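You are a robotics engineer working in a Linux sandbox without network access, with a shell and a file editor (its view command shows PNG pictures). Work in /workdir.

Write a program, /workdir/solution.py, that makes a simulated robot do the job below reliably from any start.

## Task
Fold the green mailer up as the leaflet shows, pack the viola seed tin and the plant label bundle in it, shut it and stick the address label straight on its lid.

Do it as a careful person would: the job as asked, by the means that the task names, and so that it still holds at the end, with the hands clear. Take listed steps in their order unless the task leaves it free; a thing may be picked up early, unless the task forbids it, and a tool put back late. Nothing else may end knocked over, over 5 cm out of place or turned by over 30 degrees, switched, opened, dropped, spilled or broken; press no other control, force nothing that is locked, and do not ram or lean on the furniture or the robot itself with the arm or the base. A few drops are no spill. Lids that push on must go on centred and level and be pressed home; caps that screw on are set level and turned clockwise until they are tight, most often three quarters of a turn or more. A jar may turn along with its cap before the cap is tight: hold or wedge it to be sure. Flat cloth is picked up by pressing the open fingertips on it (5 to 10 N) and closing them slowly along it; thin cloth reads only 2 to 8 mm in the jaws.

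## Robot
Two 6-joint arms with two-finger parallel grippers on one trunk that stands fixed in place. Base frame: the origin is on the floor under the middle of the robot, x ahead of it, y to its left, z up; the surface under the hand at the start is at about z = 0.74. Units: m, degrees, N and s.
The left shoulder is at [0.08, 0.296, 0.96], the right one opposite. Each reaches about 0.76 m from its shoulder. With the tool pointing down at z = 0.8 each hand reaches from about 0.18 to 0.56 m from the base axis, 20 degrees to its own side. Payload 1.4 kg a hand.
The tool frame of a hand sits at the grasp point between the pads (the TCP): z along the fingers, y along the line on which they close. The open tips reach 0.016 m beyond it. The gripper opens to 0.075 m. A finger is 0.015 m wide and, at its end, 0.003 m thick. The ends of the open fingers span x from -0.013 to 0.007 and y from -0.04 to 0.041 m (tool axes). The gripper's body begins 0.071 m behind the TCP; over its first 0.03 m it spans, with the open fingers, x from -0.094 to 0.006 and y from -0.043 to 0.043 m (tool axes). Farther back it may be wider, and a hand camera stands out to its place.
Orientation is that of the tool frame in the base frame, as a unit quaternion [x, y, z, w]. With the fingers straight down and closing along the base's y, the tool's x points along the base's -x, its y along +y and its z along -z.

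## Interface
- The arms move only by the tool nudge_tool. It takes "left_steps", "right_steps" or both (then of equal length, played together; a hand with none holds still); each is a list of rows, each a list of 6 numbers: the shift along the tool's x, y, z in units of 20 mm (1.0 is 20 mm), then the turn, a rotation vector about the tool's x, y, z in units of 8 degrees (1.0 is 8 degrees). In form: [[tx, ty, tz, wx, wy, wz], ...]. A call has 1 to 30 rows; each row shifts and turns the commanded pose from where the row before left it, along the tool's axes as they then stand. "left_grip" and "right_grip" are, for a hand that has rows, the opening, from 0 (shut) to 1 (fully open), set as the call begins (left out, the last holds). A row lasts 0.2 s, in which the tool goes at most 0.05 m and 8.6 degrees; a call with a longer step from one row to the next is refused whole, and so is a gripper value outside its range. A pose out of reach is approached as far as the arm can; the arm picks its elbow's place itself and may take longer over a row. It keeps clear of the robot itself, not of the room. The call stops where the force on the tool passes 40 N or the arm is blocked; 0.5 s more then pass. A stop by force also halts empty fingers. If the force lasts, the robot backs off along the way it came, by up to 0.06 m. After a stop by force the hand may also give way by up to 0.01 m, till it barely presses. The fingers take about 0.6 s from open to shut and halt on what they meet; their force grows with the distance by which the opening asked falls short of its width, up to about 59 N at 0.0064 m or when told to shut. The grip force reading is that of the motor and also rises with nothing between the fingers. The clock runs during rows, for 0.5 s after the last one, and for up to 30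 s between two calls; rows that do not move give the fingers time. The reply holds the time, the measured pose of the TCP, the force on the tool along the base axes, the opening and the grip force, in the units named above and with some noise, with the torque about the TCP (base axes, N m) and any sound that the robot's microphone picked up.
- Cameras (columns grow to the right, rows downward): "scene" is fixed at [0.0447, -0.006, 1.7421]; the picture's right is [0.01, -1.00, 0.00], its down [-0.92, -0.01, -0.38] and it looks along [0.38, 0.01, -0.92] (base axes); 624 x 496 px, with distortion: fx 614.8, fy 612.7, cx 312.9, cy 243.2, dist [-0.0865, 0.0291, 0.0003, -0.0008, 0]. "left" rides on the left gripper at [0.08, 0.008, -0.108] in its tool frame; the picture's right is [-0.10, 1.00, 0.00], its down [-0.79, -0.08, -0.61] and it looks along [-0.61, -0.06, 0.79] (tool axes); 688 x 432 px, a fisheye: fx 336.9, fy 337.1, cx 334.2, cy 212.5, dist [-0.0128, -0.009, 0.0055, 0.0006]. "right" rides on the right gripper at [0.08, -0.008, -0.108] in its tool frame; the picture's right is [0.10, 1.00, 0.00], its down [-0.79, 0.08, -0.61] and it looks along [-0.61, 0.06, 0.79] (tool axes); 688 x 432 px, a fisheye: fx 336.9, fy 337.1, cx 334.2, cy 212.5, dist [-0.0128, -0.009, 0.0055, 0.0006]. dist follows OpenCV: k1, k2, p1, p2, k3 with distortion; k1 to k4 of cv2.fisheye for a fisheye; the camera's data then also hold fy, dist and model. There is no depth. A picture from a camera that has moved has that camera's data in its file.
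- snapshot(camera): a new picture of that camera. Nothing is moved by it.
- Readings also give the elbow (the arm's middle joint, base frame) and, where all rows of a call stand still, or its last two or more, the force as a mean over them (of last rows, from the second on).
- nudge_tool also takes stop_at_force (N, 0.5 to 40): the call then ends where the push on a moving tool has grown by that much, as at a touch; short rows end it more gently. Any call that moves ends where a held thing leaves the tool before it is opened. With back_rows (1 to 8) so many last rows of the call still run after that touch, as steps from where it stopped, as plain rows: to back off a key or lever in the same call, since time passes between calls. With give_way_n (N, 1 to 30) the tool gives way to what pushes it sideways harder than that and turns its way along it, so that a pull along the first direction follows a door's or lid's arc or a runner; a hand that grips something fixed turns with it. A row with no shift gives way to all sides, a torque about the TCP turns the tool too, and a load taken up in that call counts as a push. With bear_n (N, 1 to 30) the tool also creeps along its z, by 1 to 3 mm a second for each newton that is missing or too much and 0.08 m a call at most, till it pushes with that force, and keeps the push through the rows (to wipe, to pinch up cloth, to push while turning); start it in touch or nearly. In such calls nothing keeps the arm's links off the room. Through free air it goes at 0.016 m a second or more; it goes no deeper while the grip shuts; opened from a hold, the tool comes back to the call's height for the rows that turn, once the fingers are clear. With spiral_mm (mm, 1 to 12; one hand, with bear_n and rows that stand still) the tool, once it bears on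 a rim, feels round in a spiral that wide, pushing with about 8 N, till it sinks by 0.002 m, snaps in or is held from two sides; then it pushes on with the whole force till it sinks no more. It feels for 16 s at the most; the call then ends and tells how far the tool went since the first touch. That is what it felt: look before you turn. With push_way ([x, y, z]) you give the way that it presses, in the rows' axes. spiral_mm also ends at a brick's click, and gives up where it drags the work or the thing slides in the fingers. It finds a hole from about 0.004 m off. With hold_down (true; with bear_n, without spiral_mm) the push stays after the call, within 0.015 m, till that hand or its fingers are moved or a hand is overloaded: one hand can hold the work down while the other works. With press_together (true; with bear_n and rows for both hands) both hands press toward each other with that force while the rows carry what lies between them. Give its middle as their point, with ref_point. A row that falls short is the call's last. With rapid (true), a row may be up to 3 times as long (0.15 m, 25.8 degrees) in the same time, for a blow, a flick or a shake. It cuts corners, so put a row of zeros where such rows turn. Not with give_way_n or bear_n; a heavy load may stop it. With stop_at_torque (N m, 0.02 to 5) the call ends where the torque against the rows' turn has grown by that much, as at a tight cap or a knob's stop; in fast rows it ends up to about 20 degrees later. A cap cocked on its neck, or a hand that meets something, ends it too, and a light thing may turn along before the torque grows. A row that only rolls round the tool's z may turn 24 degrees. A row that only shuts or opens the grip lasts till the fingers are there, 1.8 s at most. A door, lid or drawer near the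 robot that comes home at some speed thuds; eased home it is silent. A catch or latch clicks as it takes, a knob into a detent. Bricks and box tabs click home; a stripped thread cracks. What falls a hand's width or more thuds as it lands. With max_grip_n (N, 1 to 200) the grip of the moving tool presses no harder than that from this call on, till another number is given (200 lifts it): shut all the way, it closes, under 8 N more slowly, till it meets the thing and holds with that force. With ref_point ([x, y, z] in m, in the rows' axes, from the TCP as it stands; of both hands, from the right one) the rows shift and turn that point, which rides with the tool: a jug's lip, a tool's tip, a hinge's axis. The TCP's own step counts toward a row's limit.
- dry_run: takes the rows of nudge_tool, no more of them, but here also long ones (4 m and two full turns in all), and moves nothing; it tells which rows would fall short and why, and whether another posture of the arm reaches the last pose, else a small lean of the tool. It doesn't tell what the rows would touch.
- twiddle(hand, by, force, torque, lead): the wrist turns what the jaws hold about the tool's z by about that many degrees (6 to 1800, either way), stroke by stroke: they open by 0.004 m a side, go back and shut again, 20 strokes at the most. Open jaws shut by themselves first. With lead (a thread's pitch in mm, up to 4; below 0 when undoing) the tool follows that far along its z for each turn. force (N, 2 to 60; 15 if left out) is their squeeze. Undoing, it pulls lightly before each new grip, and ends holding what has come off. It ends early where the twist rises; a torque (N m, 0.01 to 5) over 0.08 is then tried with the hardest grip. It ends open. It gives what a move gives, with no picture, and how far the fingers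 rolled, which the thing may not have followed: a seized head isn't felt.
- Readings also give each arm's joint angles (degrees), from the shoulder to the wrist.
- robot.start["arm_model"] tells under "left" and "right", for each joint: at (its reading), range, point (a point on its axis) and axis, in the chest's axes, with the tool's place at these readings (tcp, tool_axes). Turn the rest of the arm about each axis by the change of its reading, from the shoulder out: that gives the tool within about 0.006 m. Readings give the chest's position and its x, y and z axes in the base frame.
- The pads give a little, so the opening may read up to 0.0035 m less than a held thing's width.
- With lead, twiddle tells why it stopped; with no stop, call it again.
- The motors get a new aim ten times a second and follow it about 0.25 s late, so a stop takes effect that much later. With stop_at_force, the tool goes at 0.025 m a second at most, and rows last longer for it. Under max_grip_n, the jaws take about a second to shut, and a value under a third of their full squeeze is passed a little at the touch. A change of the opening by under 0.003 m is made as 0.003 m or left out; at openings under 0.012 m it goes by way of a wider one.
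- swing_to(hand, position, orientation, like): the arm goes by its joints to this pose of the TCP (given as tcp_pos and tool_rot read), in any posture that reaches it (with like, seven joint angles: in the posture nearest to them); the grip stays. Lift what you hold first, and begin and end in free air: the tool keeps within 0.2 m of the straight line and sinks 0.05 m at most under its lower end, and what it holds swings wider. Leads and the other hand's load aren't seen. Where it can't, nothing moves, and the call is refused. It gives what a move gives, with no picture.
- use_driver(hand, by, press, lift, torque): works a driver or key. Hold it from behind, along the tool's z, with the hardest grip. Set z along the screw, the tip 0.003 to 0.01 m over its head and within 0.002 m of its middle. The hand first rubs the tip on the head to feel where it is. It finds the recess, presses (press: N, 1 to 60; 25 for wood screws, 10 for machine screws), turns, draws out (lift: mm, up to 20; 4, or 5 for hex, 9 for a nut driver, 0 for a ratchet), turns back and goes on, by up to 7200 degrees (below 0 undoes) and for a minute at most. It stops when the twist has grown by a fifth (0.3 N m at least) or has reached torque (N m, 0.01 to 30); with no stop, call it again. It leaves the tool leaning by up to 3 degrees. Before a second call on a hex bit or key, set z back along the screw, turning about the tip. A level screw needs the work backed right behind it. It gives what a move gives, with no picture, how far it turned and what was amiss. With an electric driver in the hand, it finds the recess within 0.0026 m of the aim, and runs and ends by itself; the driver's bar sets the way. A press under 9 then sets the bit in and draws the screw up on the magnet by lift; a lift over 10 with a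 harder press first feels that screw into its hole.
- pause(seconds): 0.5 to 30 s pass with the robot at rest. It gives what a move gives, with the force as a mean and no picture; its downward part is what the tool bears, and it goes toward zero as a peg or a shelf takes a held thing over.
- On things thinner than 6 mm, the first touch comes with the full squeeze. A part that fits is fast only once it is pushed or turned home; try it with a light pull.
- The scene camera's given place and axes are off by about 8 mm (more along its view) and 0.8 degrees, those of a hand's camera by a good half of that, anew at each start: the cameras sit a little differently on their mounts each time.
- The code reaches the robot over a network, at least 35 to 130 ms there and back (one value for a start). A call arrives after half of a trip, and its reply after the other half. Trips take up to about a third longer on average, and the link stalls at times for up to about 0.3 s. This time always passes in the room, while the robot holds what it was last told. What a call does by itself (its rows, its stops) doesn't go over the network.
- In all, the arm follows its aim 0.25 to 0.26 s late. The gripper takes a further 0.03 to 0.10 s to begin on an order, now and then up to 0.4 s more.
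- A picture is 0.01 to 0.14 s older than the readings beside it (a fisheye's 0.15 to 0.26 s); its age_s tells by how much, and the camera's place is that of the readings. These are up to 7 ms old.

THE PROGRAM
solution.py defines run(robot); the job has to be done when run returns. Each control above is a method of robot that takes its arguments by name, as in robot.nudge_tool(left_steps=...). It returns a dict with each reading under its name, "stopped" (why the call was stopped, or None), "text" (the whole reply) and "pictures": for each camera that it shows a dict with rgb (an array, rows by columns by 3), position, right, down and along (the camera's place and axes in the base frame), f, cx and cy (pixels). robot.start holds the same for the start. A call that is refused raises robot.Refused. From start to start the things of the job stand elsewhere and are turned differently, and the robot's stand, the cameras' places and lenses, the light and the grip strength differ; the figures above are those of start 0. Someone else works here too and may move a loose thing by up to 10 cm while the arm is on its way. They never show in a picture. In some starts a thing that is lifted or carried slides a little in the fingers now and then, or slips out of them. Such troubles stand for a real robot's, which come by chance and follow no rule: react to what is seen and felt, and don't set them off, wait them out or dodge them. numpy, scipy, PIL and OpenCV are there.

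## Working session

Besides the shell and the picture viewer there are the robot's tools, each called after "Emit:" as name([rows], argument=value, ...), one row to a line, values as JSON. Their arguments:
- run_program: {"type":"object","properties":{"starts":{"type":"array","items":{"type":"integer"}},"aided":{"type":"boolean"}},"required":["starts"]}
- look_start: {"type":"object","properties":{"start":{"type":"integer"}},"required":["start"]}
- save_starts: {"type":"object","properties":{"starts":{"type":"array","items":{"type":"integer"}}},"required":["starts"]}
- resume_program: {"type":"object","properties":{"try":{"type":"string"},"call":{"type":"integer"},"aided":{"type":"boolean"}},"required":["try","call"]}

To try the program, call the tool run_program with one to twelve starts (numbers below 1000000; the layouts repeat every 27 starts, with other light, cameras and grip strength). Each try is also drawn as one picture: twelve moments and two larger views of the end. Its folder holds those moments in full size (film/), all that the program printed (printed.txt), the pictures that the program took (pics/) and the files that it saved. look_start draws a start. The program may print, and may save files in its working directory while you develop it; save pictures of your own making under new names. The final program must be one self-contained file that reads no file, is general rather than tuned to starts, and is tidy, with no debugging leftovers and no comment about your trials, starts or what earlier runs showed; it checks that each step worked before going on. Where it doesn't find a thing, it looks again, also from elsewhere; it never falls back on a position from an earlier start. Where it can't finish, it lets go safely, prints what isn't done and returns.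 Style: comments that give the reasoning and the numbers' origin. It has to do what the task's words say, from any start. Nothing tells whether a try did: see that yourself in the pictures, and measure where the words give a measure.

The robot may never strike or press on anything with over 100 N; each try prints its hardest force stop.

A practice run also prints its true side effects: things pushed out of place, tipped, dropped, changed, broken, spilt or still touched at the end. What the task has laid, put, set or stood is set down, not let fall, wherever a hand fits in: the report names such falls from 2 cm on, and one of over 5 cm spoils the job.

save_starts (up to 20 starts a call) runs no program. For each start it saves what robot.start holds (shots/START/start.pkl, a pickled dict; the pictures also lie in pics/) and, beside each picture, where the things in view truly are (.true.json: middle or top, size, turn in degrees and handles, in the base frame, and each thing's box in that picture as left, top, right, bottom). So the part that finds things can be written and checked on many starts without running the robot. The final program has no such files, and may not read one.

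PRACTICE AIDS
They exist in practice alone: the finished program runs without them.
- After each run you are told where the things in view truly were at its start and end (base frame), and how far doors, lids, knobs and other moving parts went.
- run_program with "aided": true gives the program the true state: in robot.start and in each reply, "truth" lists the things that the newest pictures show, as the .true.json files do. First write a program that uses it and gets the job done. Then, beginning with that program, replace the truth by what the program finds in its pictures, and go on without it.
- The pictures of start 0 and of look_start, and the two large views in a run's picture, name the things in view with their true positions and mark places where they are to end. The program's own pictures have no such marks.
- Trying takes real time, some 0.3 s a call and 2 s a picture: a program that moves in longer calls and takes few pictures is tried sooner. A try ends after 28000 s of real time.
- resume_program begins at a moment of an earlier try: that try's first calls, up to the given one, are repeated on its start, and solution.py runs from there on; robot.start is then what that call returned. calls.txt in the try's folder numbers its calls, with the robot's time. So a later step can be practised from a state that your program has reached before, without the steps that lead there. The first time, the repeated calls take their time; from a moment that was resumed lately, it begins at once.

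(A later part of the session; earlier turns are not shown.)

```bash
cd /workdir && ls && wc -l src/*.py && cat src/9_label.py && cat g25.py
```

```text
__pycache__
bl.py
bl2.py
box.py
br.sh
cal1.py
cal2.py
cal3.py
carve.pkl
carve.py
carve2.py
cl.py
cmd.py
cmd_.py
d1.py
d2.py
dev.py
e1.py
ed.py
exp
fit0.py
fm.py
fr.py
fr2.py
fs.sh
g1.py
g10.py
g11.py
g12.py
g13.py
g14.py
g15.py
g16.py
g17.py
g18.py
g19.py
g2.py
g20.py
g21.py
g22.py
g23.py
g24.py
g25.py
g26.py
g3.py
g4.py
g5.py
g6.py
g7.py
g8.py
g9.py
geo.py
geo2.py
hand.py
harness.py
ko.py
ko2.py
last.sh
lg.sh
lib0.py
lib1.py
m1.py
m2.py
m3.py
m4.py
m5.py
main.py
mk.sh
mont.py
old
pc.py
pics
pipe.py
pl.py
pl2.py
pl3.py
pv.py
reh.py
rs.sh
runs
shots
show.py
sl.py
solution.py
src
start0
sv.py
sv1.py
sv2.py
sv3.py
sv4.py
sv5.py
t1.py
t2.py
t3.py
t4.py
t5.py
t6.py
tc.py
tk.py
tk1.py
ts.py
tv.py
tv2.py
v
vu.py
   190 src/1_base.py
   215 src/2_vision.py
   222 src/3_arm.py
   293 src/4_rig.py
    90 src/5_watch.py
   163 src/6_survey.py
   490 src/7_fold.py
   229 src/8_pack.py
   118 src/9_label.py
   257 src/A_job.py
  2267 total
# ---------------------------------------------------------------------------- the label

LABEL_PLACE = vec(-1, 19, 61)  # on the shut lid as the leaflet shows it, in the right hand's mirrored frame
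LOOSE_LABEL = LABEL._replace(height=0)  # off its feeder


LABEL_END = vec(-LABEL.length / 2, 0, LABEL.height)  # the end that hangs over the feeder
# Ways to hold it, the handiest on the lid first: turned between the pads, and with the hand rolled over.
LABEL_HOLDS = [about(Y, twist) @ about(Z, flip) for twist, flip in ((0, 0), (15, 0), (-15, 0), (30, 0), (-15, 180), (-30, 180))]


def on_label(lean, hold):
    """The right hand's jaws, one above the other, for a label that lies along u."""
    return leaning(lean, 0, -90) @ hold


class Labeller(Packer):
    """The address label, from its feeder onto the lid."""

    def __init__(self, robot):
        super().__init__(robot)
        self.choice = 0  # of the holds

    def hold_costs(self):
        """What each hold lacks at the feeder, in degrees from the joints' ends and mm from the trunk."""
        arm, costs = self.right, []
        for rank, hold in enumerate(LABEL_HOLDS):
            steps = [To(LABEL_END + vec(u, 0, z), on_label(42, hold)) for u, z in ((-30, 4), (15, 2), (-8, 80))]
            postures = [arm.joints_at(step, self.room.places[LABEL]) for step in steps]
            room = min(arm.chest_room(chest_guards(*arm.told_pose(q))) for q in postures)
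            costs.append(1.5 * rank + max(0, 10 - leeway(np.array(postures)).min()) + max(0, 10 - room))
        return np.array(costs)

    def peel(self):
        """Pinch the end that hangs over the feeder and lift the label off from that end."""
        arm, end, turn = self.right, LABEL_END, on_label(42, LABEL_HOLDS[self.choice])

        def approach(frame):
            self.check(self.hold_costs()[self.choice] < self.hold_costs().min() + 10, 'the feeder was moved')
            self.go(arm, To(end + vec(-60, 0, 60), turn), frame=frame, gap=34, stride=35, still=1)

        frame = self.hover(LABEL, approach)
        self.go(arm, To(end + vec(-30, 0, 4), turn), To(end + vec(15, 0, 2)), frame=frame, stride=10, still=1)
        self.pinch(arm, 20, between=(-1, 2))
        self.grip = Grip(LABEL, frame, end + vec(15, 0, 2), turn, 42)
        self.go(arm, *[To(end + vec(u, 0, z)) for u, z in ((12, 15), (7, 40), (-8, 80), (-28, 100))], frame=frame, stride=10, still=1)

    def lay(self, hold, free=LABEL.length - 15):
        """The far end touches first; the rest is lowered about it, so that it cannot land askew."""
        arm = self.right

        def held(slope, lean, off=-1):
            return To(LABEL_PLACE + LABEL.length / 2 * X - free * about(Y, slope) @ X + off * Z, on_label(lean, hold))

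        self.go(arm, To(vec(0, 150, 175), on_label(50, hold)), held(37, 58, 45), held(37, 58, 12), stride=25, still=1)
        # It may have swivelled between the pads. Under 3 degrees, that is as likely the picture's error.
        middle = MIRROR @ held(37, 58, 12).point + (free - LABEL.length / 2) * about(Y, 37) @ X
        seen = self.sight_at(LOOSE_LABEL, [self.picture('scene')], middle, 25, about(Y, 37))
        self.mark(f'score {seen.score:.2f} {seen.shift} {seen.yaw:.1f}')
        if seen.score > 0.7 and 3 < abs(seen.yaw) < 30:
            hold = about(Y, seen.yaw) @ hold
            self.go(arm, held(37, 58, 12), still=1)
        self.go(arm, held(37, 58), stride=4, still=1)
        self.mark('touch')
        self.go(arm, held(28, 60), held(18, 62), held(10, 62), held(4, 62), stride=4, still=1)
        self.mark('down')

    def let_go_of_label(self):
        """The glue holds on to the lower finger, so the left hand pins the label meanwhile."""
        middle = MIRROR @ LABEL_PLACE + vec(12, 4, 0)
        self.go(self.left, To(vec(20, 120, 160), leaning(-5, -30, -90)), To(middle + 40 * Z), To(middle + 8 * Z), gap=0)
        self.go(self.left, To(middle, rows=3), To(push=-8 * Z, rows=3))
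        self.mark('pinned')
        start = self.aimed_at(self.right) + 6 * leaning(62, 0, -90)[:, 1]
        self.go(self.right, To(start, rows=2), gap=12, still=2)
        self.grip, self.loose = None, []
        self.go(self.right, To(start - 35 * X), stride=4)
        self.mark('out')
        self.go(self.right, To(start + vec(-40, 20, 40)), READY)
        self.unpin(self.left, READY)

    def rub_label(self):
        arm = self.right
        for u, v in ((15, 18), (15, -18), (33, 0), (-10, 0), (-33, 0), (-33, -20), (-33, 20)):
            point = LABEL_PLACE + vec(u, v, 0)
            self.go(arm, To(point + 18 * Z, leaning(12, -10)), To(point, rows=4), To(push=-5 * Z, rows=2), To(rows=1),
                    To(point + 18 * Z, push=0, rows=2), gap=0)
        self.ready(arm)

    def stick(self):
        if LABEL in self.loose:
            self.lay(LABEL_HOLDS[self.choice])
            self.let_go_of_label()
        self.rub_label()

    def inspect(self):
        """The label has to show on the lid, wholly within it and straight, and the lid has to be shut."""
        self.confirm(self.right, lid=SHUT)
        seen = self.sight_at(LOOSE_LABEL, self.pictures, MIRROR @ LABEL_PLACE, 40)
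        self.mark(f'score {seen.score:.2f} {seen.shift} {seen.yaw:.1f}')
        if seen.score < 0.6:
            self.loose.append(LABEL)
            raise Trouble('the label does not show on the lid')
        # The lid is 104 mm deep, which leaves the label 10 mm at either end.
        if abs(seen.yaw) > 5 or abs(seen.shift[0]) > 10:
            print(f'Not well done: the label is {abs(seen.yaw):.0f} degrees askew and {norm(seen.shift):.0f} mm off its place.')

    def label(self):
        if LABEL in self.loose and not self.carrier():
            self.notice(LABEL, self.pictures, 130)
            self.choice = self.hold_costs().argmin()
            self.mark(f'hold {self.choice}')
            self.place_for(Labeller.stick, {(): 0})
            self.peel()
        self.stick()
        self.inspect()


from harness import *
import json,glob
j=Job.__new__(Job);j.__dict__.update(pickle.load(open('runs/106_start20/s14.ck','rb'))[0]);arm=j.right;arm.errors=np.zeros(18)
F={}
for s in range(27):
    for f in glob.glob(f'shots/{s}/pics/*scene*.true.json')+glob.glob(f'shots/{s}/*scene*.true.json'):
        d=json.load(open(f));d=d if isinstance(d,list) else d.get('things',d)
        for t in d:
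            if t['name']=='address label': F[s]=(*(1000*np.array(t['centre'][:2])),t['yaw']+90)

def T(lean,twist,flip): return leaning(lean,0,-90)@about(Y,twist)@about(Z,flip)
def lee(steps,frame):
    qs=np.array([arm.joints_at(s,frame) for s in steps]);L=leeway(qs).min(0)
    ch=min(arm.chest_room(chest_guards(*arm.told_pose(q))) for q in qs)
    out=max((-b[0][:,1]+b[1]).max() for b in map(arm.balls,qs))
    return L.min(),L.argmin(),min(ch,99),out
end=vec(-42.5,0,75)
opts=[(0,0),(15,0),(-15,0),(30,0),(45,0),(0,180),(-15,180),(-30,180)]
for s,p in F.items():
  if s in(0,1,2,4,7,11,16,17,20,22,24,25):
   for lean in (42,32)[:1+(s in(1,7,16,20))]:
    print('%2d %3.0f %4.0f %3.0f'%(s,*p),' '.join('%4.0f:%d/%-3.0f%3.0f'%lee([To(end+vec(u,0,z),T(lean,t,f)) for u,z in((-20,60),(-8,8),(15,2),(0,90))],flat_frame(*p)) for t,f in opts))
```

```bash
cd /workdir && cat src/1_base.py src/3_arm.py
```

```text
"""Fold the green mailer, pack it, shut it and label it.

Lengths are in mm, forces in N and angles in degrees; only joint angles are in radians.

The mailer's frame has its origin under the middle of the floor panel, u toward the lid,
v to the left and z up. Every motion is written once, for the left hand in that frame, and
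is mirrored in v for the right hand.
"""
import re
from collections import namedtuple
from contextlib import suppress
from copy import copy

import cv2
import numpy as np
from scipy import ndimage
from scipy.optimize import least_squares
from scipy.spatial import KDTree
from scipy.spatial.transform import Rotation

X, Y, Z = np.eye(3)
MIRROR = np.diag([1.0, -1.0, 1.0])
DOWN = np.diag([-1.0, 1.0, -1.0])  # fingers down, closing along v, camera toward the robot
TABLE_Z = 740.0


class Trouble(Exception):
    """A step did not go as meant."""


# ---------------------------------------------------------------------------- geometry

def vec(*values):
    return np.array(values, float)


def norm(v):
    return np.linalg.norm(v, axis=-1)


def unit(v):
    v = np.asarray(v, float)
    return v / (norm(v)[..., None] + 1e-12)


def rotation(rotvec):
    x, y, z = rotvec
    angle = np.sqrt(x * x + y * y + z * z) + 1e-12
    k = np.array([[0, -z, y], [z, 0, -x], [-y, x, 0]]) / angle
    return np.eye(3) + np.sin(angle) * k + (1 - np.cos(angle)) * k @ k


def rotvec_of(matrix):
    return Rotation.from_matrix(matrix).as_rotvec()


def about(axis, degrees):
    return rotation(axis * np.radians(degrees))


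def flat_frame(x, y, yaw, z=TABLE_Z):
    """Origin and axes of something that lies level."""
    return vec(x, y, z), about(Z, yaw)


def grid(*ticks):
    return np.stack(np.meshgrid(*ticks, indexing='ij'), -1).reshape(-1, len(ticks)).astype(float)


def leaning(along_u, along_v, yaw=0):
    """Tool down, turned by yaw, its fingers then swung toward +u and +v by these angles."""
    return rotation(np.radians([along_v, -along_u, 0])) @ about(Z, yaw) @ DOWN


def pointing(fingers, closing):
    """Tool with its fingers along one direction, closing as nearly as can be along the other."""
    z = unit(fingers)
    y = unit(closing - z * (closing @ z))
    return np.stack([np.cross(y, z), y, z], 1)


# ---------------------------------------------------------------------------- the mailer

THICKNESS = 2.8
FLOOR_U, FLOOR_V = 53.5, 93.3  # the creases round the floor
LID_U, TUCK_U = 114.2, 218.2  # where lid and tuck flap begin
EAR_V, WING_V = 90.0, 81.7  # where ears and lid wings begin
INNER_V, RIM_V = 161.2, 219.0  # where the inner side wall begins and ends

Panel = namedtuple('Panel', 'parent crease outward outline')


def build_panels():
    """The flat blank, as measured in rectified pictures. The right half's names end in _r."""
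    def whole(*left):
        return list(left) + [(u, -v) for u, v in reversed(left)]

    panels = {
        'floor': Panel(None, None, None, whole((FLOOR_U, FLOOR_V), (-FLOOR_U, FLOOR_V))),
        'front': Panel('floor', -FLOOR_U * X, -X, whole((-FLOOR_U, EAR_V), (-113.5, EAR_V))),
        'back': Panel('floor', FLOOR_U * X, X, whole((LID_U, EAR_V), (FLOOR_U, EAR_V))),
        'lid': Panel('back', LID_U * X, X, whole((TUCK_U, WING_V), (LID_U, WING_V))),
        'tuck': Panel('lid', TUCK_U * X, X, whole((272.4, 58), (267, 72), (254, 77), (TUCK_U, 77))),
    }
    ear = [(56, EAR_V), (111.5, EAR_V), (110, 114), (95.5, 138), (56, 138)]
    sides = {
        'front_ear': ('front', EAR_V, [(-u, v) for u, v in reversed(ear)]),
        'back_ear': ('back', EAR_V, ear),
        'wing': ('lid', WING_V, [(117, WING_V), (210.5, WING_V), (192.5, 133.7), (160, 133.7),
                                 (141.5, 120.5), (125, 103.5), (117.5, 90)]),
        'outer': ('floor', FLOOR_V, [(-54.7, FLOOR_V), (54.7, FLOOR_V), (54.7, 154.3), (-54.7, 154.3)]),
        'top': ('outer', 154.3, [(-50.3, 154.3), (50.3, 154.3), (50.3, INNER_V), (-50.3, INNER_V)]),
        'inner': ('top', INNER_V, [(-50.3, INNER_V), (50.3, INNER_V), (47.5, RIM_V), (-47.5, RIM_V)]),
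    }
    for name, (parent, v, outline) in sides.items():
        panels[name] = Panel(parent, v * Y, Y, outline)
        panels[name + '_r'] = Panel(parent + '_r' if parent in sides else parent, -v * Y, -Y,
                                    [(a, -b) for a, b in reversed(outline)])
    return panels


PANELS = build_panels()
NAMES = list(PANELS)
CREASES = NAMES[1:]


def lineage(name):
    return [] if name is None else lineage(PANELS[name].parent) + [name]


def folded(name, angles):
    """The shift and turn that take a panel from the flat blank to its folded place."""
    panel = PANELS[name]
    if panel.parent is None:
        return np.zeros(3), np.eye(3)
    shift, turn = folded(panel.parent, angles)
    hinge = panel.crease + THICKNESS / 2 * Z
    fold = about(vec(panel.outward[1], -panel.outward[0], 0), angles.get(name, 0))
    return shift + turn @ (hinge - fold @ hinge), turn @ fold


def spot(name, u, v, z=THICKNESS / 2, **angles):
    """Where the blank's point (u, v, z) of that panel is at these crease angles."""
    shift, turn = folded(name, angles)
    return shift + turn @ vec(u, v, z)


def facing(name, **angles):
    """The normal of the panel's inner face."""
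    return folded(name, angles)[1][:, 2]


def filling(outline, spacing):
    """Evenly spread points inside an outline."""
    corners = np.array(outline, np.float32)
    ticks = [np.arange(low + spacing / 2, high, spacing) for low, high in zip(corners.min(0), corners.max(0))]
    inside = [p for p in grid(*ticks) if cv2.pointPolygonTest(corners, tuple(p), True) > 3]
    return np.array([[*p, THICKNESS / 2] for p in inside]).reshape(-1, 3)


class Mailer:
    """Where the mailer lies and how far each crease is folded."""

    # Every outline is padded to eight edges, so that all panels fit in one array.
    EDGES = np.array([[[(*p.outline[(i + k) % len(p.outline)], THICKNESS / 2) for k in (0, 1)]
                       for i in range(8)] for p in PANELS.values()])
    DOTS = [filling(p.outline, 16) for p in PANELS.values()]
    CARRIES = {crease: np.array([crease in lineage(name) for name in NAMES]) for crease in CREASES}

    def __init__(self, pose, angles=None):
        self.pose = np.array(pose, float)  # x, y, yaw
        self.angles = {**dict.fromkeys(CREASES, 0.0), **(angles or {})}
        self.frame = origin, axes = flat_frame(*self.pose)
        places = [folded(name, self.angles) for name in NAMES]
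        self.shifts = np.array([origin + axes @ shift for shift, _ in places])
        self.turns = np.array([axes @ turn for _, turn in places])
        self.edges = self.shifts[:, None, None] + np.einsum('pij,pekj->peki', self.turns, self.EDGES)

    def with_angles(self, **angles):
        return Mailer(self.pose, {**self.angles, **angles})

    def dots(self):
        return np.vstack([shift + dots @ turn.T for shift, turn, dots in zip(self.shifts, self.turns, self.DOTS)])

    def hinge(self, crease):
        i, panel = NAMES.index(crease), PANELS[crease]
        return (self.shifts[i] + self.turns[i] @ (panel.crease + THICKNESS / 2 * Z),
                self.turns[i] @ np.cross(panel.outward, Z))


# ---------------------------------------------------------------------------- the arms

# From robot.start['arm_model']: a turret, three pitch joints, a swing out of the arm's plane
# and a roll. Counted as below, both arms are the same.
SHOULDER, UPPER_ARM, FOREARM, WRIST = 20.0, 264.0, 252.4, 73.9
ELBOW_KINK = np.radians(13.76)  # the elbow's reading when the arm is straight
WRIST_TO_TCP = vec(44, 0, 166.4)
JOINT_LOW = np.radians([-146, -86, 18, -86.5, -86.5, -116.5])
JOINT_HIGH = np.radians([146, 116, 173, 86.5, 86.5, 116.5])
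# Measured by pressing on the table and by reversing: the joints' stiffness (N mm a radian), how
# far weight pulls each past its aim and how far friction leaves it behind.
JOINT_STIFFNESS = 1000 * vec(64, 64, 64, 16, 10, 7.7)
JOINT_SAG = np.radians([0, 0.18, 0.22, -0.1, 0, 0])
JOINT_LAG = np.radians([0.23, 0.25, 0.57, 0.58, 0.45, 0.35])
SHOULDER_LAG = np.radians(0.0008)  # more per mm of lever of elbow, wrist and hand together

TIP = vec(-3, 0, 15.5)  # between the ends of the fingers, in tool axes
OPEN = 75.0
# The hand's bulk as balls, in tool axes with their radii: body, wrist and camera.
HAND_BALLS = np.array([[x, y, -93, 32] for x in (-70, -18) for y in (-20, 20)] + [[-44, 0, -155, 35], [88, 0, -118, 25]])
MOTOR_RADIUS = 30
FINGER_BALLS = [(-3, 1, 10, 7), (-17, 4, -24, 17)]  # y is counted from the pad
# The robot keeps a fatter hull than that off its own trunk. These balls fit where dry runs fall short.
GUARD_BALLS = np.array([[85, 0, -115, 33], [-53, 0, -50, 87], [-33, 0, 0, 63], [-47, 0, -169, 50]])


def linkage(q):
    """The TCP, the tool's axes, and a point and the axis of each joint, from the arm's base."""
    turret = rotation(Z * q[0])
    upper, fore, wrist = (turret @ rotation(Y * a) for a in (q[1], q[1] + q[2] - ELBOW_KINK, q[1] + q[2] + q[3]))
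    tool = wrist @ rotation(-X * q[4]) @ rotation(Z * q[5])
    points = np.cumsum([0 * X, SHOULDER * turret[:, 0], UPPER_ARM * upper[:, 2], FOREARM * fore[:, 2],
                        WRIST * wrist[:, 2], 0 * X], 0)
    axes = np.array([Z, turret[:, 1], turret[:, 1], turret[:, 1], -wrist[:, 0], tool[:, 2]])
    return points[-1] + tool @ WRIST_TO_TCP, tool, points, axes


def posture(tcp, tool):
    """The inverse of linkage with the elbow up, for one pose or many. Too far a pose gives an
    elbow angle below the straight arm's."""
    centre = tcp - tool @ WRIST_TO_TCP
    turret = np.arctan2(centre[..., 1], centre[..., 0])
    outward = np.stack([np.cos(turret), np.sin(turret), 0 * turret], -1)
    sideways = np.cross(Z, outward)
    x, y, z = np.moveaxis(tool, -1, 0)
    pitch = np.arctan2((z * outward).sum(-1), z[..., 2]) % (2 * np.pi)
    swing = np.arcsin(np.clip((z * sideways).sum(-1), -1, 1))
    swing_axis = -np.cos(pitch)[..., None] * outward + np.sin(pitch)[..., None] * Z
    roll = np.arctan2((y * swing_axis).sum(-1), -(x * swing_axis).sum(-1))
    out, up = norm(centre[..., :2]) - SHOULDER - WRIST * np.sin(pitch), centre[..., 2] - WRIST * np.cos(pitch)
    cosine = (out ** 2 + up ** 2 - UPPER_ARM ** 2 - FOREARM ** 2) / (2 * UPPER_ARM * FOREARM)
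    bend = np.arccos(np.clip(cosine, -1, 1))
    shoulder = np.arctan2(out, up) - np.arctan2(FOREARM * np.sin(bend), UPPER_ARM + FOREARM * np.cos(bend))
    elbow = bend + ELBOW_KINK
    return np.stack([turret, shoulder, elbow - 2 * np.maximum(cosine - 1, 0), pitch - shoulder - elbow, swing, roll], -1)


def leeway(q):
    """Degrees from the nearer end of each joint's range."""
    return np.degrees(np.minimum(q - JOINT_LOW, JOINT_HIGH - q))


def chest_guards(tcp, tool):
    return tcp + GUARD_BALLS[:, :3] @ tool.T


# A step of a path: the fingertips' place, the tool's axes, the force they are to exert and the
# number of rows. What is left out stays as it was.
To = namedtuple('To', 'point turn push rows', defaults=(None,) * 4)


class Arm:
    """One arm: its calibration, its readings, and the commands that get its fingertips to a place."""

    # Spreads of the calibration's unknowns, from the robot's description: six joint offsets,
    # then shift and turn of the arm's base and of the camera on its mount (mm and radians).
    DOUBT = np.repeat([0.05, 0.05, 5, 0.015, 4, 0.01], 3)

    def __init__(self, name, start):
        self.name, self.suffix = name, '' if name == 'left' else '_r'
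        self.mirror = np.eye(3) if name == 'left' else MIRROR
        joints = 1000 * (np.array(start['arm_model'][name]['point']) + start['chest position'])
        self.base = vec(*joints[0, :2], joints[1, 2])
        self.errors = np.zeros(18)
        self.read(start)
        tcp, tool = self.reading
        eye, axes = Picture(start['pictures'][name], np.ones(3)).told
        self.mount = tool.T @ (eye - tcp), tool.T @ axes
        self.resync()

    def own(self, name):
        """The panel of that name on this arm's side."""
        return name + self.suffix if name + self.suffix in PANELS else name

    def read(self, reply):
        self.reading = (1000 * np.array(reply[self.name + '_tcp_pos']),
                        Rotation.from_quat(reply[self.name + '_tool_rot']).as_matrix())
        self.q = posture(self.reading[0] - self.base, self.reading[1])
        self.gap, self.squeeze = 1000 * reply[self.name + '_finger_gap'], reply[self.name + '_grip_force']

    def resync(self, sent=None):
        """Aim at where the hand is. After a stop the robot's command is that pose too."""
        self.sent, self.aim_q, self.aim = sent or self.reading, self.q, self.true_pose(self.q)
        self.push, self.heading = np.zeros(3), np.zeros(6)

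    def told_pose(self, q):
        tcp, tool = linkage(q)[:2]
        return self.base + tcp, tool

    def true_pose(self, q, errors=None):
        errors = self.errors if errors is None else errors
        tcp, tool = linkage(q + errors[:6])[:2]
        tilt = rotation(errors[9:12])
        return self.base + errors[6:9] + tilt @ tcp, tilt @ tool

    def true_camera(self, q, errors=None):
        errors = self.errors if errors is None else errors
        tcp, tool = self.true_pose(q, errors)
        return tcp + tool @ (self.mount[0] + errors[12:15]), tool @ rotation(errors[15:]) @ self.mount[1]

    def motor(self, tcp, tool):
        """The middle of the motor that stands out from the wrist, away from the shoulder."""
        centre = tcp - tool @ WRIST_TO_TCP
        return centre + 70 * unit(np.cross(tool[..., 2], np.cross(Z, centre - self.base)))

    def balls(self, q):
        """The hand's balls in the room, then those of the wrist's motor and of the forearm."""
        tcp, tool = self.true_pose(q)
        forearm = self.base + np.linspace(*linkage(q + self.errors[:6])[2][2:4], 4)
        return (np.vstack([tcp + HAND_BALLS[:, :3] @ tool.T, self.motor(tcp, tool), forearm]),
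                np.r_[HAND_BALLS[:, 3], MOTOR_RADIUS, np.full(4, 36)])

    def chest_room(self, guards):
        """From the guard balls to the trunk's beam and to this arm's own column on it."""
        def corner(out, up):
            return np.hypot(np.maximum(out, 0), np.maximum(up, 0)) + np.minimum(np.maximum(out, up), 0)

        beam = corner(guards[..., 0] - 152, guards[..., 2] - 846)
        column = corner(norm(guards[..., :2] - self.base[:2]) - 42, guards[..., 2] - 988)
        return (np.minimum(beam, column) - GUARD_BALLS[:, 3]).min(-1)

    def joints_at(self, step, frame, tip=TIP):
        """The joints for a step of a path, whether or not they are within their range."""
        end, tool, _ = self.goal(step, frame, self.mirror @ tip)
        return self.joints_for(end - tool @ self.mirror @ tip, tool)

    def joints_of(self, picture):
        """The joints' readings at a picture, which follow from its camera's told place."""
        tool = picture.told[1] @ self.mount[1].T
        return posture(picture.told[0] - tool @ self.mount[0] - self.base, tool)

    def joints_for(self, tcp, tool):
        tilt = rotation(self.errors[9:12])
        return posture((tcp - self.base - self.errors[6:9]) @ tilt, tilt.T @ tool) - self.errors[:6]

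    def deflection(self, q, push, tip):
        """How far beyond q the soft joints must be asked to go for that push. A hand that trails
        its command by some 150 mm counts as blocked, so far out the push is cut short."""
        tcp, tool, points, axes = linkage(q + self.errors[:6])
        levers = np.cross(axes, tcp + tool @ tip - points)
        change = levers @ push / JOINT_STIFFNESS
        return change * 125 / max(125, norm(change @ levers))

    def solve(self, point, tool, tip, push):
        """Joints that put the tip on the point. At their ends and at the trunk the tool's attitude gives way."""
        def crowding(q):
            return max(0, 8 - self.chest_room(chest_guards(*self.told_pose(q + self.deflection(q, push, tip)))))

        def misses(q):
            tcp, turned = self.true_pose(q)
            return np.r_[tcp + turned @ tip - point, 10 * rotvec_of(turned @ tool.T), crowding(q) / 3]

        q = self.joints_for(point - tool @ tip, tool)
        # A roll that is beyond both of its ends stays at the nearer one.
        q[5] -= 2 * np.pi * round((q[5] - self.aim_q[5] / 2) / (2 * np.pi))
        if leeway(q).min() > 0 and not crowding(q):
            return q
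        best = least_squares(misses, np.clip(q, JOINT_LOW + 0.01, JOINT_HIGH - 0.01), bounds=(JOINT_LOW, JOINT_HIGH),
                             ftol=1e-4)
        if norm(best.fun[:3]) > 5:
            raise Trouble(f'the {self.name} hand cannot reach that far')
        return best.x

    def command(self, q, push, tip):
        """The pose to ask for so that the joints come to rest at q and exert that push."""
        self.heading = np.clip(self.heading + (q - self.aim_q) / np.radians(0.15), -1, 1)
        self.aim_q = q
        tcp, tool, points, _ = linkage(q)
        levers = norm(np.array([points[2], points[3], tcp - tool @ vec(44, 0, 100)])[:, :2] - points[1, :2]).sum()
        lag = JOINT_LAG + np.eye(6)[1] * SHOULDER_LAG * levers
        return self.told_pose(np.clip(q - JOINT_SAG + lag * self.heading + self.deflection(q, push, tip),
                                      JOINT_LOW - 0.015, JOINT_HIGH + 0.015))

    def goal(self, step, frame, tip):
        """The tip's place, the tool's axes and the push at the end of a step, in the base frame."""
        origin, axes = frame[0], frame[1] @ self.mirror
        return (self.aim[0] + self.aim[1] @ tip if step.point is None else origin + axes @ step.point,
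                self.aim[1] if step.turn is None else axes @ step.turn @ self.mirror,
                self.push if step.push is None else axes @ (step.push * np.ones(3)))

    def plan(self, steps, frame, tip, stride):
        """One command a row. The tip goes straight; the attitude goes the way of the joints."""
        tip, commands = self.mirror @ tip, []
        for step in steps:
            start, q0, push0 = self.aim[0] + self.aim[1] @ tip, self.aim_q, self.push
            end, tool, push = self.goal(step, frame, tip)
            q1 = self.solve(end, tool, tip, push)
            rows = step.rows or int(np.ceil(max(norm(end - start) / stride, np.degrees(abs(q1 - q0).max()) / 8,
                                                norm(rotvec_of(tool @ self.aim[1].T)) / np.radians(6.5),
                                                norm(push - push0) / 5, 1) - 1e-6))
            for t in np.arange(1, rows + 1) / rows:
                force = push0 + t * (push - push0)
                q = q1 if t == 1 else self.solve(start + t * (end - start), self.true_pose(q0 + t * (q1 - q0))[1], tip, force)
                commands.append(self.command(q, force, tip))
            self.aim, self.push = (end - tool @ tip, tool), push
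        return commands

    def local(self, pose, frame, tip):
        axes = frame[1] @ self.mirror
        return (pose[0] + pose[1] @ self.mirror @ tip - frame[0]) @ axes, axes.T @ pose[1] @ self.mirror
```

```bash
cd /workdir && cat src/4_rig.py src/5_watch.py
```

```text
# ---------------------------------------------------------------------------- moving and looking

class Rig:
    """The two arms and three cameras, and what is known of the mailer."""

    def __init__(self, robot):
        self.robot = robot
        self.left, self.right = self.arms = Arm('left', robot.start), Arm('right', robot.start)
        self.scene_error = np.zeros(6)
        self.table_colours = {}
        self.mailer = Mailer((0, 0, 0))
        self.sounds = ''

    def call(self, control, **arguments):
        try:
            reply = getattr(self.robot, control)(**arguments)
        except self.robot.Refused as refusal:
            raise Trouble(f'{control} was refused: {refusal}') from refusal
        if 'left_tcp_pos' in reply:
            for arm in self.arms:
                arm.read(reply)
            self.sounds += ' '.join(re.findall('heard: (.*)', reply['text'])) + ' '
        return reply

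    def other(self, arm):
        return self.right if arm is self.left else self.left

    def settle(self, arm):
        """Rows are relative, so the robot's command has to be known: this sets it to where the hand is."""
        arm.resync()
        self.call('swing_to', hand=arm.name, position=(arm.sent[0] / 1000).tolist(),
                  orientation=Rotation.from_matrix(arm.sent[1]).as_quat().tolist())

    def move(self, paths, frame=None, tip=TIP, stride=20, gap=None, squeeze=200, still=0):
        """Play a path for one arm or for both, in the mailer's frame unless another is given."""
        plans = {arm: arm.plan(steps or [To()], frame or self.mailer.frame, tip, stride) for arm, steps in paths.items()}
        length = max(map(len, plans.values())) + still
        queue = [{arm: plan[min(i, len(plan) - 1)] for arm, plan in plans.items()} for i in range(length)]
        options = {} if gap is None else {arm.name + '_grip': gap / OPEN for arm in paths}
        # Lifting the limit on the squeeze while opening jerks what is held, so it is only set to close.
        if gap is not None and all(gap <= max(arm.gap, 0) for arm in paths):
            options['max_grip_n'] = squeeze
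        stops = 0
        while queue:
            rows, sources, poses = self.rows_for(queue)
            reply = self.call('nudge_tool', **options, **{arm.name + '_steps': rows[arm] for arm in rows})
            if reply['stopped']:
                stops += 1
                row = self.after_stop(reply['stopped'], paths, stops)
                # A stop takes the push out of both hands, so both are sent their commands again.
                queue = [{**{arm: arm.sent for arm in self.arms}, **entry} for entry in queue[sources[min(row, len(sources)) - 1]:]]
                for arm in self.arms:
                    arm.sent = arm.reading
            else:
                queue, options = queue[sources[self.rows_done(reply['text'], poses) - 1] + 1:], {}

    def after_stop(self, reason, moving, stops):
        """The row to go on from, if the stop was harmless: card that only shifted in the jaws, a single
        jolt to the hand that holds the mailer, or a hand that counts as blocked by what it is meant to push."""
        where = re.search(r'row (\d+) \((left|right) hand\): the (held|force|arm)', reason)
        if where:
            arm = getattr(self, where.group(2))
            harmless = {'held': arm.gap > 0.8 and stops < 5, 'force': arm not in moving and stops < 2,
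                        'arm': arm.push.any() and stops < 2}
            if harmless[where.group(3)]:
                return int(where.group(1))
        for arm in self.arms:
            arm.resync()
        raise Trouble('a move ' + reason.split(';')[0])

    def rows_done(self, text, poses):
        """A row that falls short ends the call, and the command stays where that row got to. With
        the soft joints' long way to a push, a little short only means a little less force."""
        shortfalls = re.findall(r'(left|right) hand out of reach.*?row (\d+).*?short by ([\d.]+) m', text)
        done = min([int(row) for _, row, _ in shortfalls] + [len(commands) - 1 for commands in poses.values()])
        for arm, commands in poses.items():
            short = sum(1000 * float(metres) for name, _, metres in shortfalls if name == arm.name)
            (tcp0, tool0), (tcp1, tool1) = commands[done - 1:done + 1]
            share = max(0, 1 - short / (norm(tcp1 - tcp0) + 1e-9))
            arm.sent = tcp0 + share * (tcp1 - tcp0), tool0 @ rotation(share * rotvec_of(tool0.T @ tool1))
        if any(float(metres) > 0.025 for _, _, metres in shortfalls):
            raise Trouble('a move fell short')
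        return done

    @staticmethod
    def rows_for(queue):
        """As much of the queue as fits in one call: the rows, the entry that each comes from, and
        the commanded poses before and after each."""
        rows, sources, poses = {arm: [] for arm in queue[0]}, [], {arm: [arm.sent] for arm in queue[0]}
        for i, entry in enumerate(queue):
            changes = {arm: (tcp - arm.sent[0], rotvec_of(arm.sent[1].T @ tool)) for arm, (tcp, tool) in entry.items()}
            # A row may go 50 mm and 8.6 degrees, and a call may have 30 rows.
            count = 1 + int(max(max(norm(shift) / 49, np.degrees(norm(turn)) / 8.5) for shift, turn in changes.values()))
            if len(sources) + count > 30:
                break
            for arm, (shift, turn) in changes.items():
                for _ in range(count):
                    tcp, tool = poses[arm][-1]
                    rows[arm].append((np.r_[shift @ tool / 20, np.degrees(turn) / 8] / count).tolist())
                    poses[arm].append((tcp + shift / count, tool @ rotation(turn / count)))
                arm.sent = entry[arm]
            sources += [i] * count
        return rows, sources, poses

    def go(self, arm, *steps, **options):
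        self.move({arm: steps}, **options)

    def check(self, ok, complaint):
        if not ok:
            raise Trouble(complaint)

    def pinch(self, arm, squeeze, *steps, between=(1, 6.5), frame=None):
        """Shut the jaws, which takes a second under a limit. One layer of card reads 2 to 3.5 mm."""
        self.go(arm, *steps, frame=frame, gap=0, squeeze=squeeze, still=2 if steps else 5)
        if arm.gap > between[1]:  # from wide open it takes longer
            self.wait(1)
        self.mark('pinched')
        self.check(between[0] < arm.gap < between[1], f'the {arm.name} jaws shut on {arm.gap:.1f} mm')

    def hold_still(self, arm, seconds):
        """Give the crease in these jaws time to set."""
        self.mark('top')
        self.check(arm.gap > 1, f'the card slipped from the {arm.name} jaws')
        self.wait(seconds)

    def wait(self, seconds):
        self.call('pause', seconds=seconds)

    def mark(self, tag):
        pass

    def at(self, arm, tip=TIP, frame=None):
        """Where the fingertips are, in the arm's own mirrored frame."""
        return arm.local(arm.true_pose(arm.q), frame or self.mailer.frame, tip)[0]

    def aimed_at(self, arm, tip=TIP, frame=None):
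        return arm.local(arm.aim, frame or self.mailer.frame, tip)[0]

    def picture(self, camera, shot=None):
        picture = Picture(shot or self.call('snapshot', camera=camera)['pictures'][camera], self.table_colours.get(camera))
        picture.arm = {arm.name: arm for arm in self.arms}.get(camera)
        self.place_camera(picture)
        return picture

    def camera_of(self, picture, errors):
        if picture.arm:
            return picture.arm.true_camera(picture.arm.joints_of(picture), errors)
        return picture.told[0] + errors[:3], rotation(errors[3:]) @ picture.told[1]

    def place_camera(self, picture):
        picture.eye, picture.axes = self.camera_of(picture, picture.arm.errors if picture.arm else self.scene_error)

    # ------------------------------------------------------------------------ calibration

    def park(self, *arms):
        """Out to the side and above everything on the table."""
        self.move({arm: [To(vec(260, 340, 190), leaning(5, 0))] for arm in arms}, frame=flat_frame(0, 0, 0), stride=45)

    def find_blank(self):
        """From the scene camera, and once more with the arms out of its way if that is unclear."""
        for attempt in range(3):
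            try:
                picture = self.picture('scene')
                poses = grid(np.arange(180, 580, 14), np.arange(-320, 321, 14), np.arange(-55, 56, 5))
                mailer, score = search_pose(Mailer((0, 0, 0)), [picture], poses)
                if score > 0.45:
                    self.mailer = fit_mailer(mailer, [picture], (20, 20, 8), {}, (0.1, 0.01), (20, 12, 8, 5, 3), True).mailer
                    return picture
            except Trouble:
                pass
            self.move({arm: [To(vec(260 - 60 * attempt, 380 + 50 * attempt, 200), leaning(5, 10))] for arm in self.arms},
                      frame=flat_frame(0, 0, 0), stride=45)
        raise Trouble('the flat mailer was not found')

    def camera_slopes(self, arm, q):
        """How the hand camera's place depends on the calibration's unknowns, each scaled by its spread."""
        eye, axes = arm.true_camera(q)
        moved = [arm.true_camera(q, arm.errors + 0.01 * change) for change in np.diag(Arm.DOUBT)]
        return 100 * np.array([np.r_[e - eye, 250 * rotvec_of(a @ axes.T)] for e, a in moved]).T

    def calibration_postures(self, arm, lens, count=11):
        """Postures that see much of the blank's outline and together tell most about the arm."""
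        rng, (origin, axes) = np.random.default_rng(0), self.mailer.frame
        corners = self.mailer.edges[:, :, 0].reshape(-1, 3)
        corners = corners[norm(corners - origin) > 120]
        candidates = []
        for _ in range(3000):
            tool = leaning(rng.uniform(-10, 45), rng.uniform(-50, 20), rng.uniform(-120, 120))
            tool = axes @ arm.mirror @ tool @ arm.mirror
            q = arm.joints_for(origin + axes @ arm.mirror @ rng.uniform((-60, -30, 110), (130, 130, 170)), tool)
            if tool[2, 2] > -0.6 or leeway(q).min() < 11.5:
                continue
            lens.eye, lens.axes = arm.true_camera(q)
            pixels = lens.pixels(corners)
            # The hand fills the picture's lower part, and the chest plate reaches out to x = 110.
            seen = (abs(pixels[:, 0] - lens.middle[0]) < 290) & (pixels[:, 1] > 20) & (pixels[:, 1] < 300)
            if seen.mean() > 0.6 and min(lens.eye[0], arm.true_pose(q)[0][0] - 130 * tool[0, 2]) > 215 and len(candidates) < 120:
                candidates.append((q, self.camera_slopes(arm, q)))
        chosen, known = [], np.eye(18)
        while candidates and len(chosen) < count:
            q, slopes = candidates.pop(np.argmax([np.linalg.slogdet(known + s.T @ s)[1] for _, s in candidates]))
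            known += slopes.T @ slopes
            chosen.append(q)
        route = [arm.q]
        while chosen:
            route.append(chosen.pop(np.argmin([abs(q - route[-1]).max() for q in chosen])))
        return route[1:]

    def sight(self, picture, doubt):
        """The camera's place in the blank's frame as this picture tells it, and its weights; or None."""
        self.place_camera(picture)
        reaches = [r for r in (40, 30, 20, 14, 10, 7, 5, 3, 2, 2) if r <= 8 * doubt]
        fit = fit_mailer(self.mailer, [picture], (1e-3,) * 3, {}, (4 * doubt, doubt), reaches, True)
        eye, axes = picture.eye + fit.cameras[0, :3], rotation(np.radians(fit.cameras[0, 3:])) @ picture.axes
        match = match_edges(self.mailer, picture, eye, axes)
        fits = (abs(match.gap) < 2 * edge_noise(match, picture))[match.firm]
        if fits.sum() < 120 or fits.mean() < 0.7:
            return None
        # A hand rests about 0.6 mm and 0.15 degrees off any calibration.
        spread = np.linalg.inv(fit.weight[3:, 3:]) + np.diag(np.repeat([0.6, 0.15], 3) ** 2) * (picture.arm is not None)
        origin, turn = self.mailer.frame
        return picture, (eye - origin) @ turn, turn.T @ axes, np.linalg.cholesky(np.linalg.inv(spread)).T

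    def adjust(self, sights):
        """The errors of both arms and of the scene camera, and the blank's pose, that fit all sights."""
        doubt = np.r_[Arm.DOUBT, Arm.DOUBT, np.repeat([10, 0.012], 3), 100, 100, 20]
        slots = {self.left: slice(0, 18), self.right: slice(18, 36), None: slice(36, 42)}
        centre = np.r_[np.zeros(42), self.mailer.pose]
        unknowns = np.r_[self.left.errors, self.right.errors, self.scene_error, self.mailer.pose]

        def miss(sight, values):
            picture, eye, axes, weights = sight
            origin, turn = flat_frame(*values[42:])
            expected = self.camera_of(picture, values[slots[picture.arm]])
            return weights @ np.r_[expected[0] - origin - turn @ eye, np.degrees(rotvec_of(expected[1] @ (turn @ axes).T))]

        for round_ in range(3):
            weight, pull = np.eye(45), (unknowns - centre) / doubt
            for sight in sights:
                now, slope = miss(sight, unknowns), np.zeros((6, 45))
                for k in np.r_[slots[sight[0].arm], 42:45]:
                    slope[:, k] = 1000 * (miss(sight, unknowns + np.eye(45)[k] * doubt / 1000) - now)
                trust = 1 / (1 + now @ now / 30) if round_ else 1
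                weight += trust * slope.T @ slope
                pull += trust * slope.T @ now
            unknowns -= doubt * np.linalg.solve(weight, pull)
        self.left.errors, self.right.errors, self.scene_error = (unknowns[s] for s in slots.values())
        self.mailer = Mailer(unknowns[42:])
        return np.array([norm(miss(sight, unknowns)) for sight in sights])

    def calibrate(self):
        """The hands are some degrees and so a centimetre or two from where they read. The flat
        blank is a target of known shape: each hand looks at it from many postures."""
        for arm in self.arms:
            self.settle(arm)
        for _ in range(3):
            pictures = [self.find_blank()]
            self.table_colours['scene'] = pictures[0].table_colour
            self.park(*self.arms)
            pictures.append(self.picture('scene'))
            sights = list(filter(None, [self.sight(p, 5) for p in pictures]))
            for arm in self.arms:
                lens = Picture(self.robot.start['pictures'][arm.name], np.ones(3))
                for i, q in enumerate(self.calibration_postures(arm, lens)):
                    # By the joints' readings, so that the path does not change as the calibration grows.
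                    arm.aim = arm.true_pose(arm.aim_q)
                    tcp, tool = arm.true_pose(q)
                    self.go(arm, To(arm.mirror @ tcp, arm.mirror @ tool @ arm.mirror), frame=flat_frame(0, 0, 0, 0),
                            tip=0 * TIP, stride=45, gap=OPEN, still=1)
                    pictures.append(self.picture(arm.name))
                    sights += filter(None, [self.sight(pictures[-1], 5)])
                    if i in (0, 3):
                        self.adjust(sights)
                    if i % 4 == 1:  # the arm now hides another part of the table
                        pictures.append(self.picture('scene'))
                self.table_colours[arm.name] = np.median([p.table_colour for p in pictures if p.arm is arm], 0)
                arm.aim = arm.true_pose(arm.aim_q)
                self.park(arm)
                pictures.append(self.picture('scene'))
                self.adjust(sights)
            sights = list(filter(None, [self.sight(p, 1) for p in pictures]))
            misses = self.adjust(sights)
            for arm in self.arms:
                arm.aim = arm.true_pose(arm.aim_q)
            for picture in pictures:
                self.place_camera(picture)
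            # Sights that disagree mean that the blank was moved meanwhile.
            agreeing = [sight[0].arm for sight, miss in zip(sights, misses) if miss < 7]
            if min(map(agreeing.count, self.arms)) >= 8 and agreeing.count(None) >= 3:
                return pictures
        raise Trouble('the arms could not be calibrated on the blank')


# ---------------------------------------------------------------------------- following the mailer

def misfit(mailer, pictures, reach):
    """Counts the edge points farther than about reach from the model, and the model's points on background."""
    total, dots = 0.0, mailer.dots()
    for picture in pictures:
        match = match_edges(mailer, picture, picture.eye, picture.axes)
        squares = (match.gap / np.where(match.firm, reach, 0.6 * reach)) ** 2
        total += np.where(match.firm, 1, 0.4) @ (squares / (1 + squares)) + 2 * picture.lookup(picture.background, dots).sum()
    return total


def explained(mailer, pictures):
    """The share of the outline in all pictures that the model accounts for."""
    matches = [match_edges(mailer, picture, picture.eye, picture.axes) for picture in pictures]
    hits = np.concatenate([(abs(m.gap) < 3 + m.depth / 250)[m.firm] for m in matches])
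    return hits.sum() / max(len(hits), 60)


def refit(before, pictures, expected, locked, unsure=False):
    """Creases just worked on may be anywhere from where they were to beyond where they are
    expected, and after a mishap any crease may be anywhere. They are scanned through that span,
    and then everything is polished together."""
    if unsure:
        expected = {**before.angles, **expected}
    if before.angles['back'] > 45:  # the upright lid sways at any touch, and its end is far out
        expected = {'lid': before.angles['lid'], **expected}
    doubts = {crease: 20 if crease in expected else 4 for crease in CREASES if crease not in locked}
    spans = {crease: (0, 90) if unsure else sorted((before.angles[crease], expected[crease]))
             for crease in doubts if crease in expected}

    def cost(mailer, reach):
        return misfit(mailer, pictures, reach) + sum(abs(mailer.angles[c] - expected[c]) for c in spans) / 10

    def scan(mailer, reach):
        for crease, (low, high) in spans.items():
            tries = [mailer.with_angles(**{crease: angle}) for angle in np.arange(low - 15, high + 25, 6)]
            mailer = min([mailer] + tries, key=lambda m: cost(m, reach))
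        return mailer

    def polish(mailer, reaches):
        mailer = fit_mailer(mailer, pictures, (20, 20, 10), doubts, (0.8, 0.2), reaches).mailer
        # Seen edge-on, a wall could lean inward by any amount, but it never rests beyond upright.
        return mailer.with_angles(**{wall: min(mailer.angles[wall], 92) for wall in ('front', 'back')})

    starts = [before.with_angles(**expected), before][:1 + (len(spans) > 1)]
    rough = [polish(scan(start, 7), (16, 10, 7)) for start in starts]
    return polish(scan(min(rough, key=lambda m: cost(m, 4)), 3.5), (7, 5, 3, 2))


class Watcher(Rig):
    """Keeps the mailer's pose and crease angles up to date."""

    def __init__(self, robot):
        super().__init__(robot)
        self.locked = set()  # creases that can no longer move, or no longer be seen
        self.expected = {}  # creases worked on since the last look, and where they should be now

    def angles(self, arm):
        """The crease angles, with this arm's side under the left side's names."""
        return {name: self.mailer.angles[arm.own(name)] for name in CREASES if not name.endswith('_r')}

    def lock(self, arm, **angles):
        angles = {arm.own(name): angle for name, angle in angles.items()}
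        self.mailer = self.mailer.with_angles(**angles)
        self.locked = self.locked | set(angles)

    def expect(self, arm, **angles):
        self.expected = {**self.expected, **{arm.own(name): angle for name, angle in angles.items()}}

    def look(self, *more, unsure=False):
        """Refit the mailer to new pictures. An arm that pushes bends unread, so its camera is left out."""
        self.pictures = [self.picture(camera) for camera in ['scene'] + [a.name for a in self.arms if not a.push.any()]]
        self.mailer, self.expected = self.track(self.pictures + list(more), self.expected, unsure), {}

    def confirm(self, arm, *more, **least):
        """Look, and make sure that these creases are folded at least so far."""
        self.look(*more)
        for name, angle in least.items():
            self.check(self.angles(arm)[name] >= angle, f'the crease {arm.own(name)} is at {self.angles(arm)[name]:.0f} degrees')

    def track(self, pictures, expected, unsure):
        mailer = refit(self.mailer, pictures, expected, self.locked, unsure)
        if explained(mailer, pictures) < 0.7:  # it may have been moved: up to 10 cm, and turned
            poses = self.mailer.pose + grid(*[np.arange(-132, 133, 12)] * 2, np.arange(-36, 37, 6))
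            moved = Mailer(search_pose(self.mailer.with_angles(**expected), pictures, poses)[0].pose, self.mailer.angles)
            mailer = min(mailer, refit(moved, pictures, expected, self.locked), key=lambda m: misfit(m, pictures, 4))
        return mailer
```

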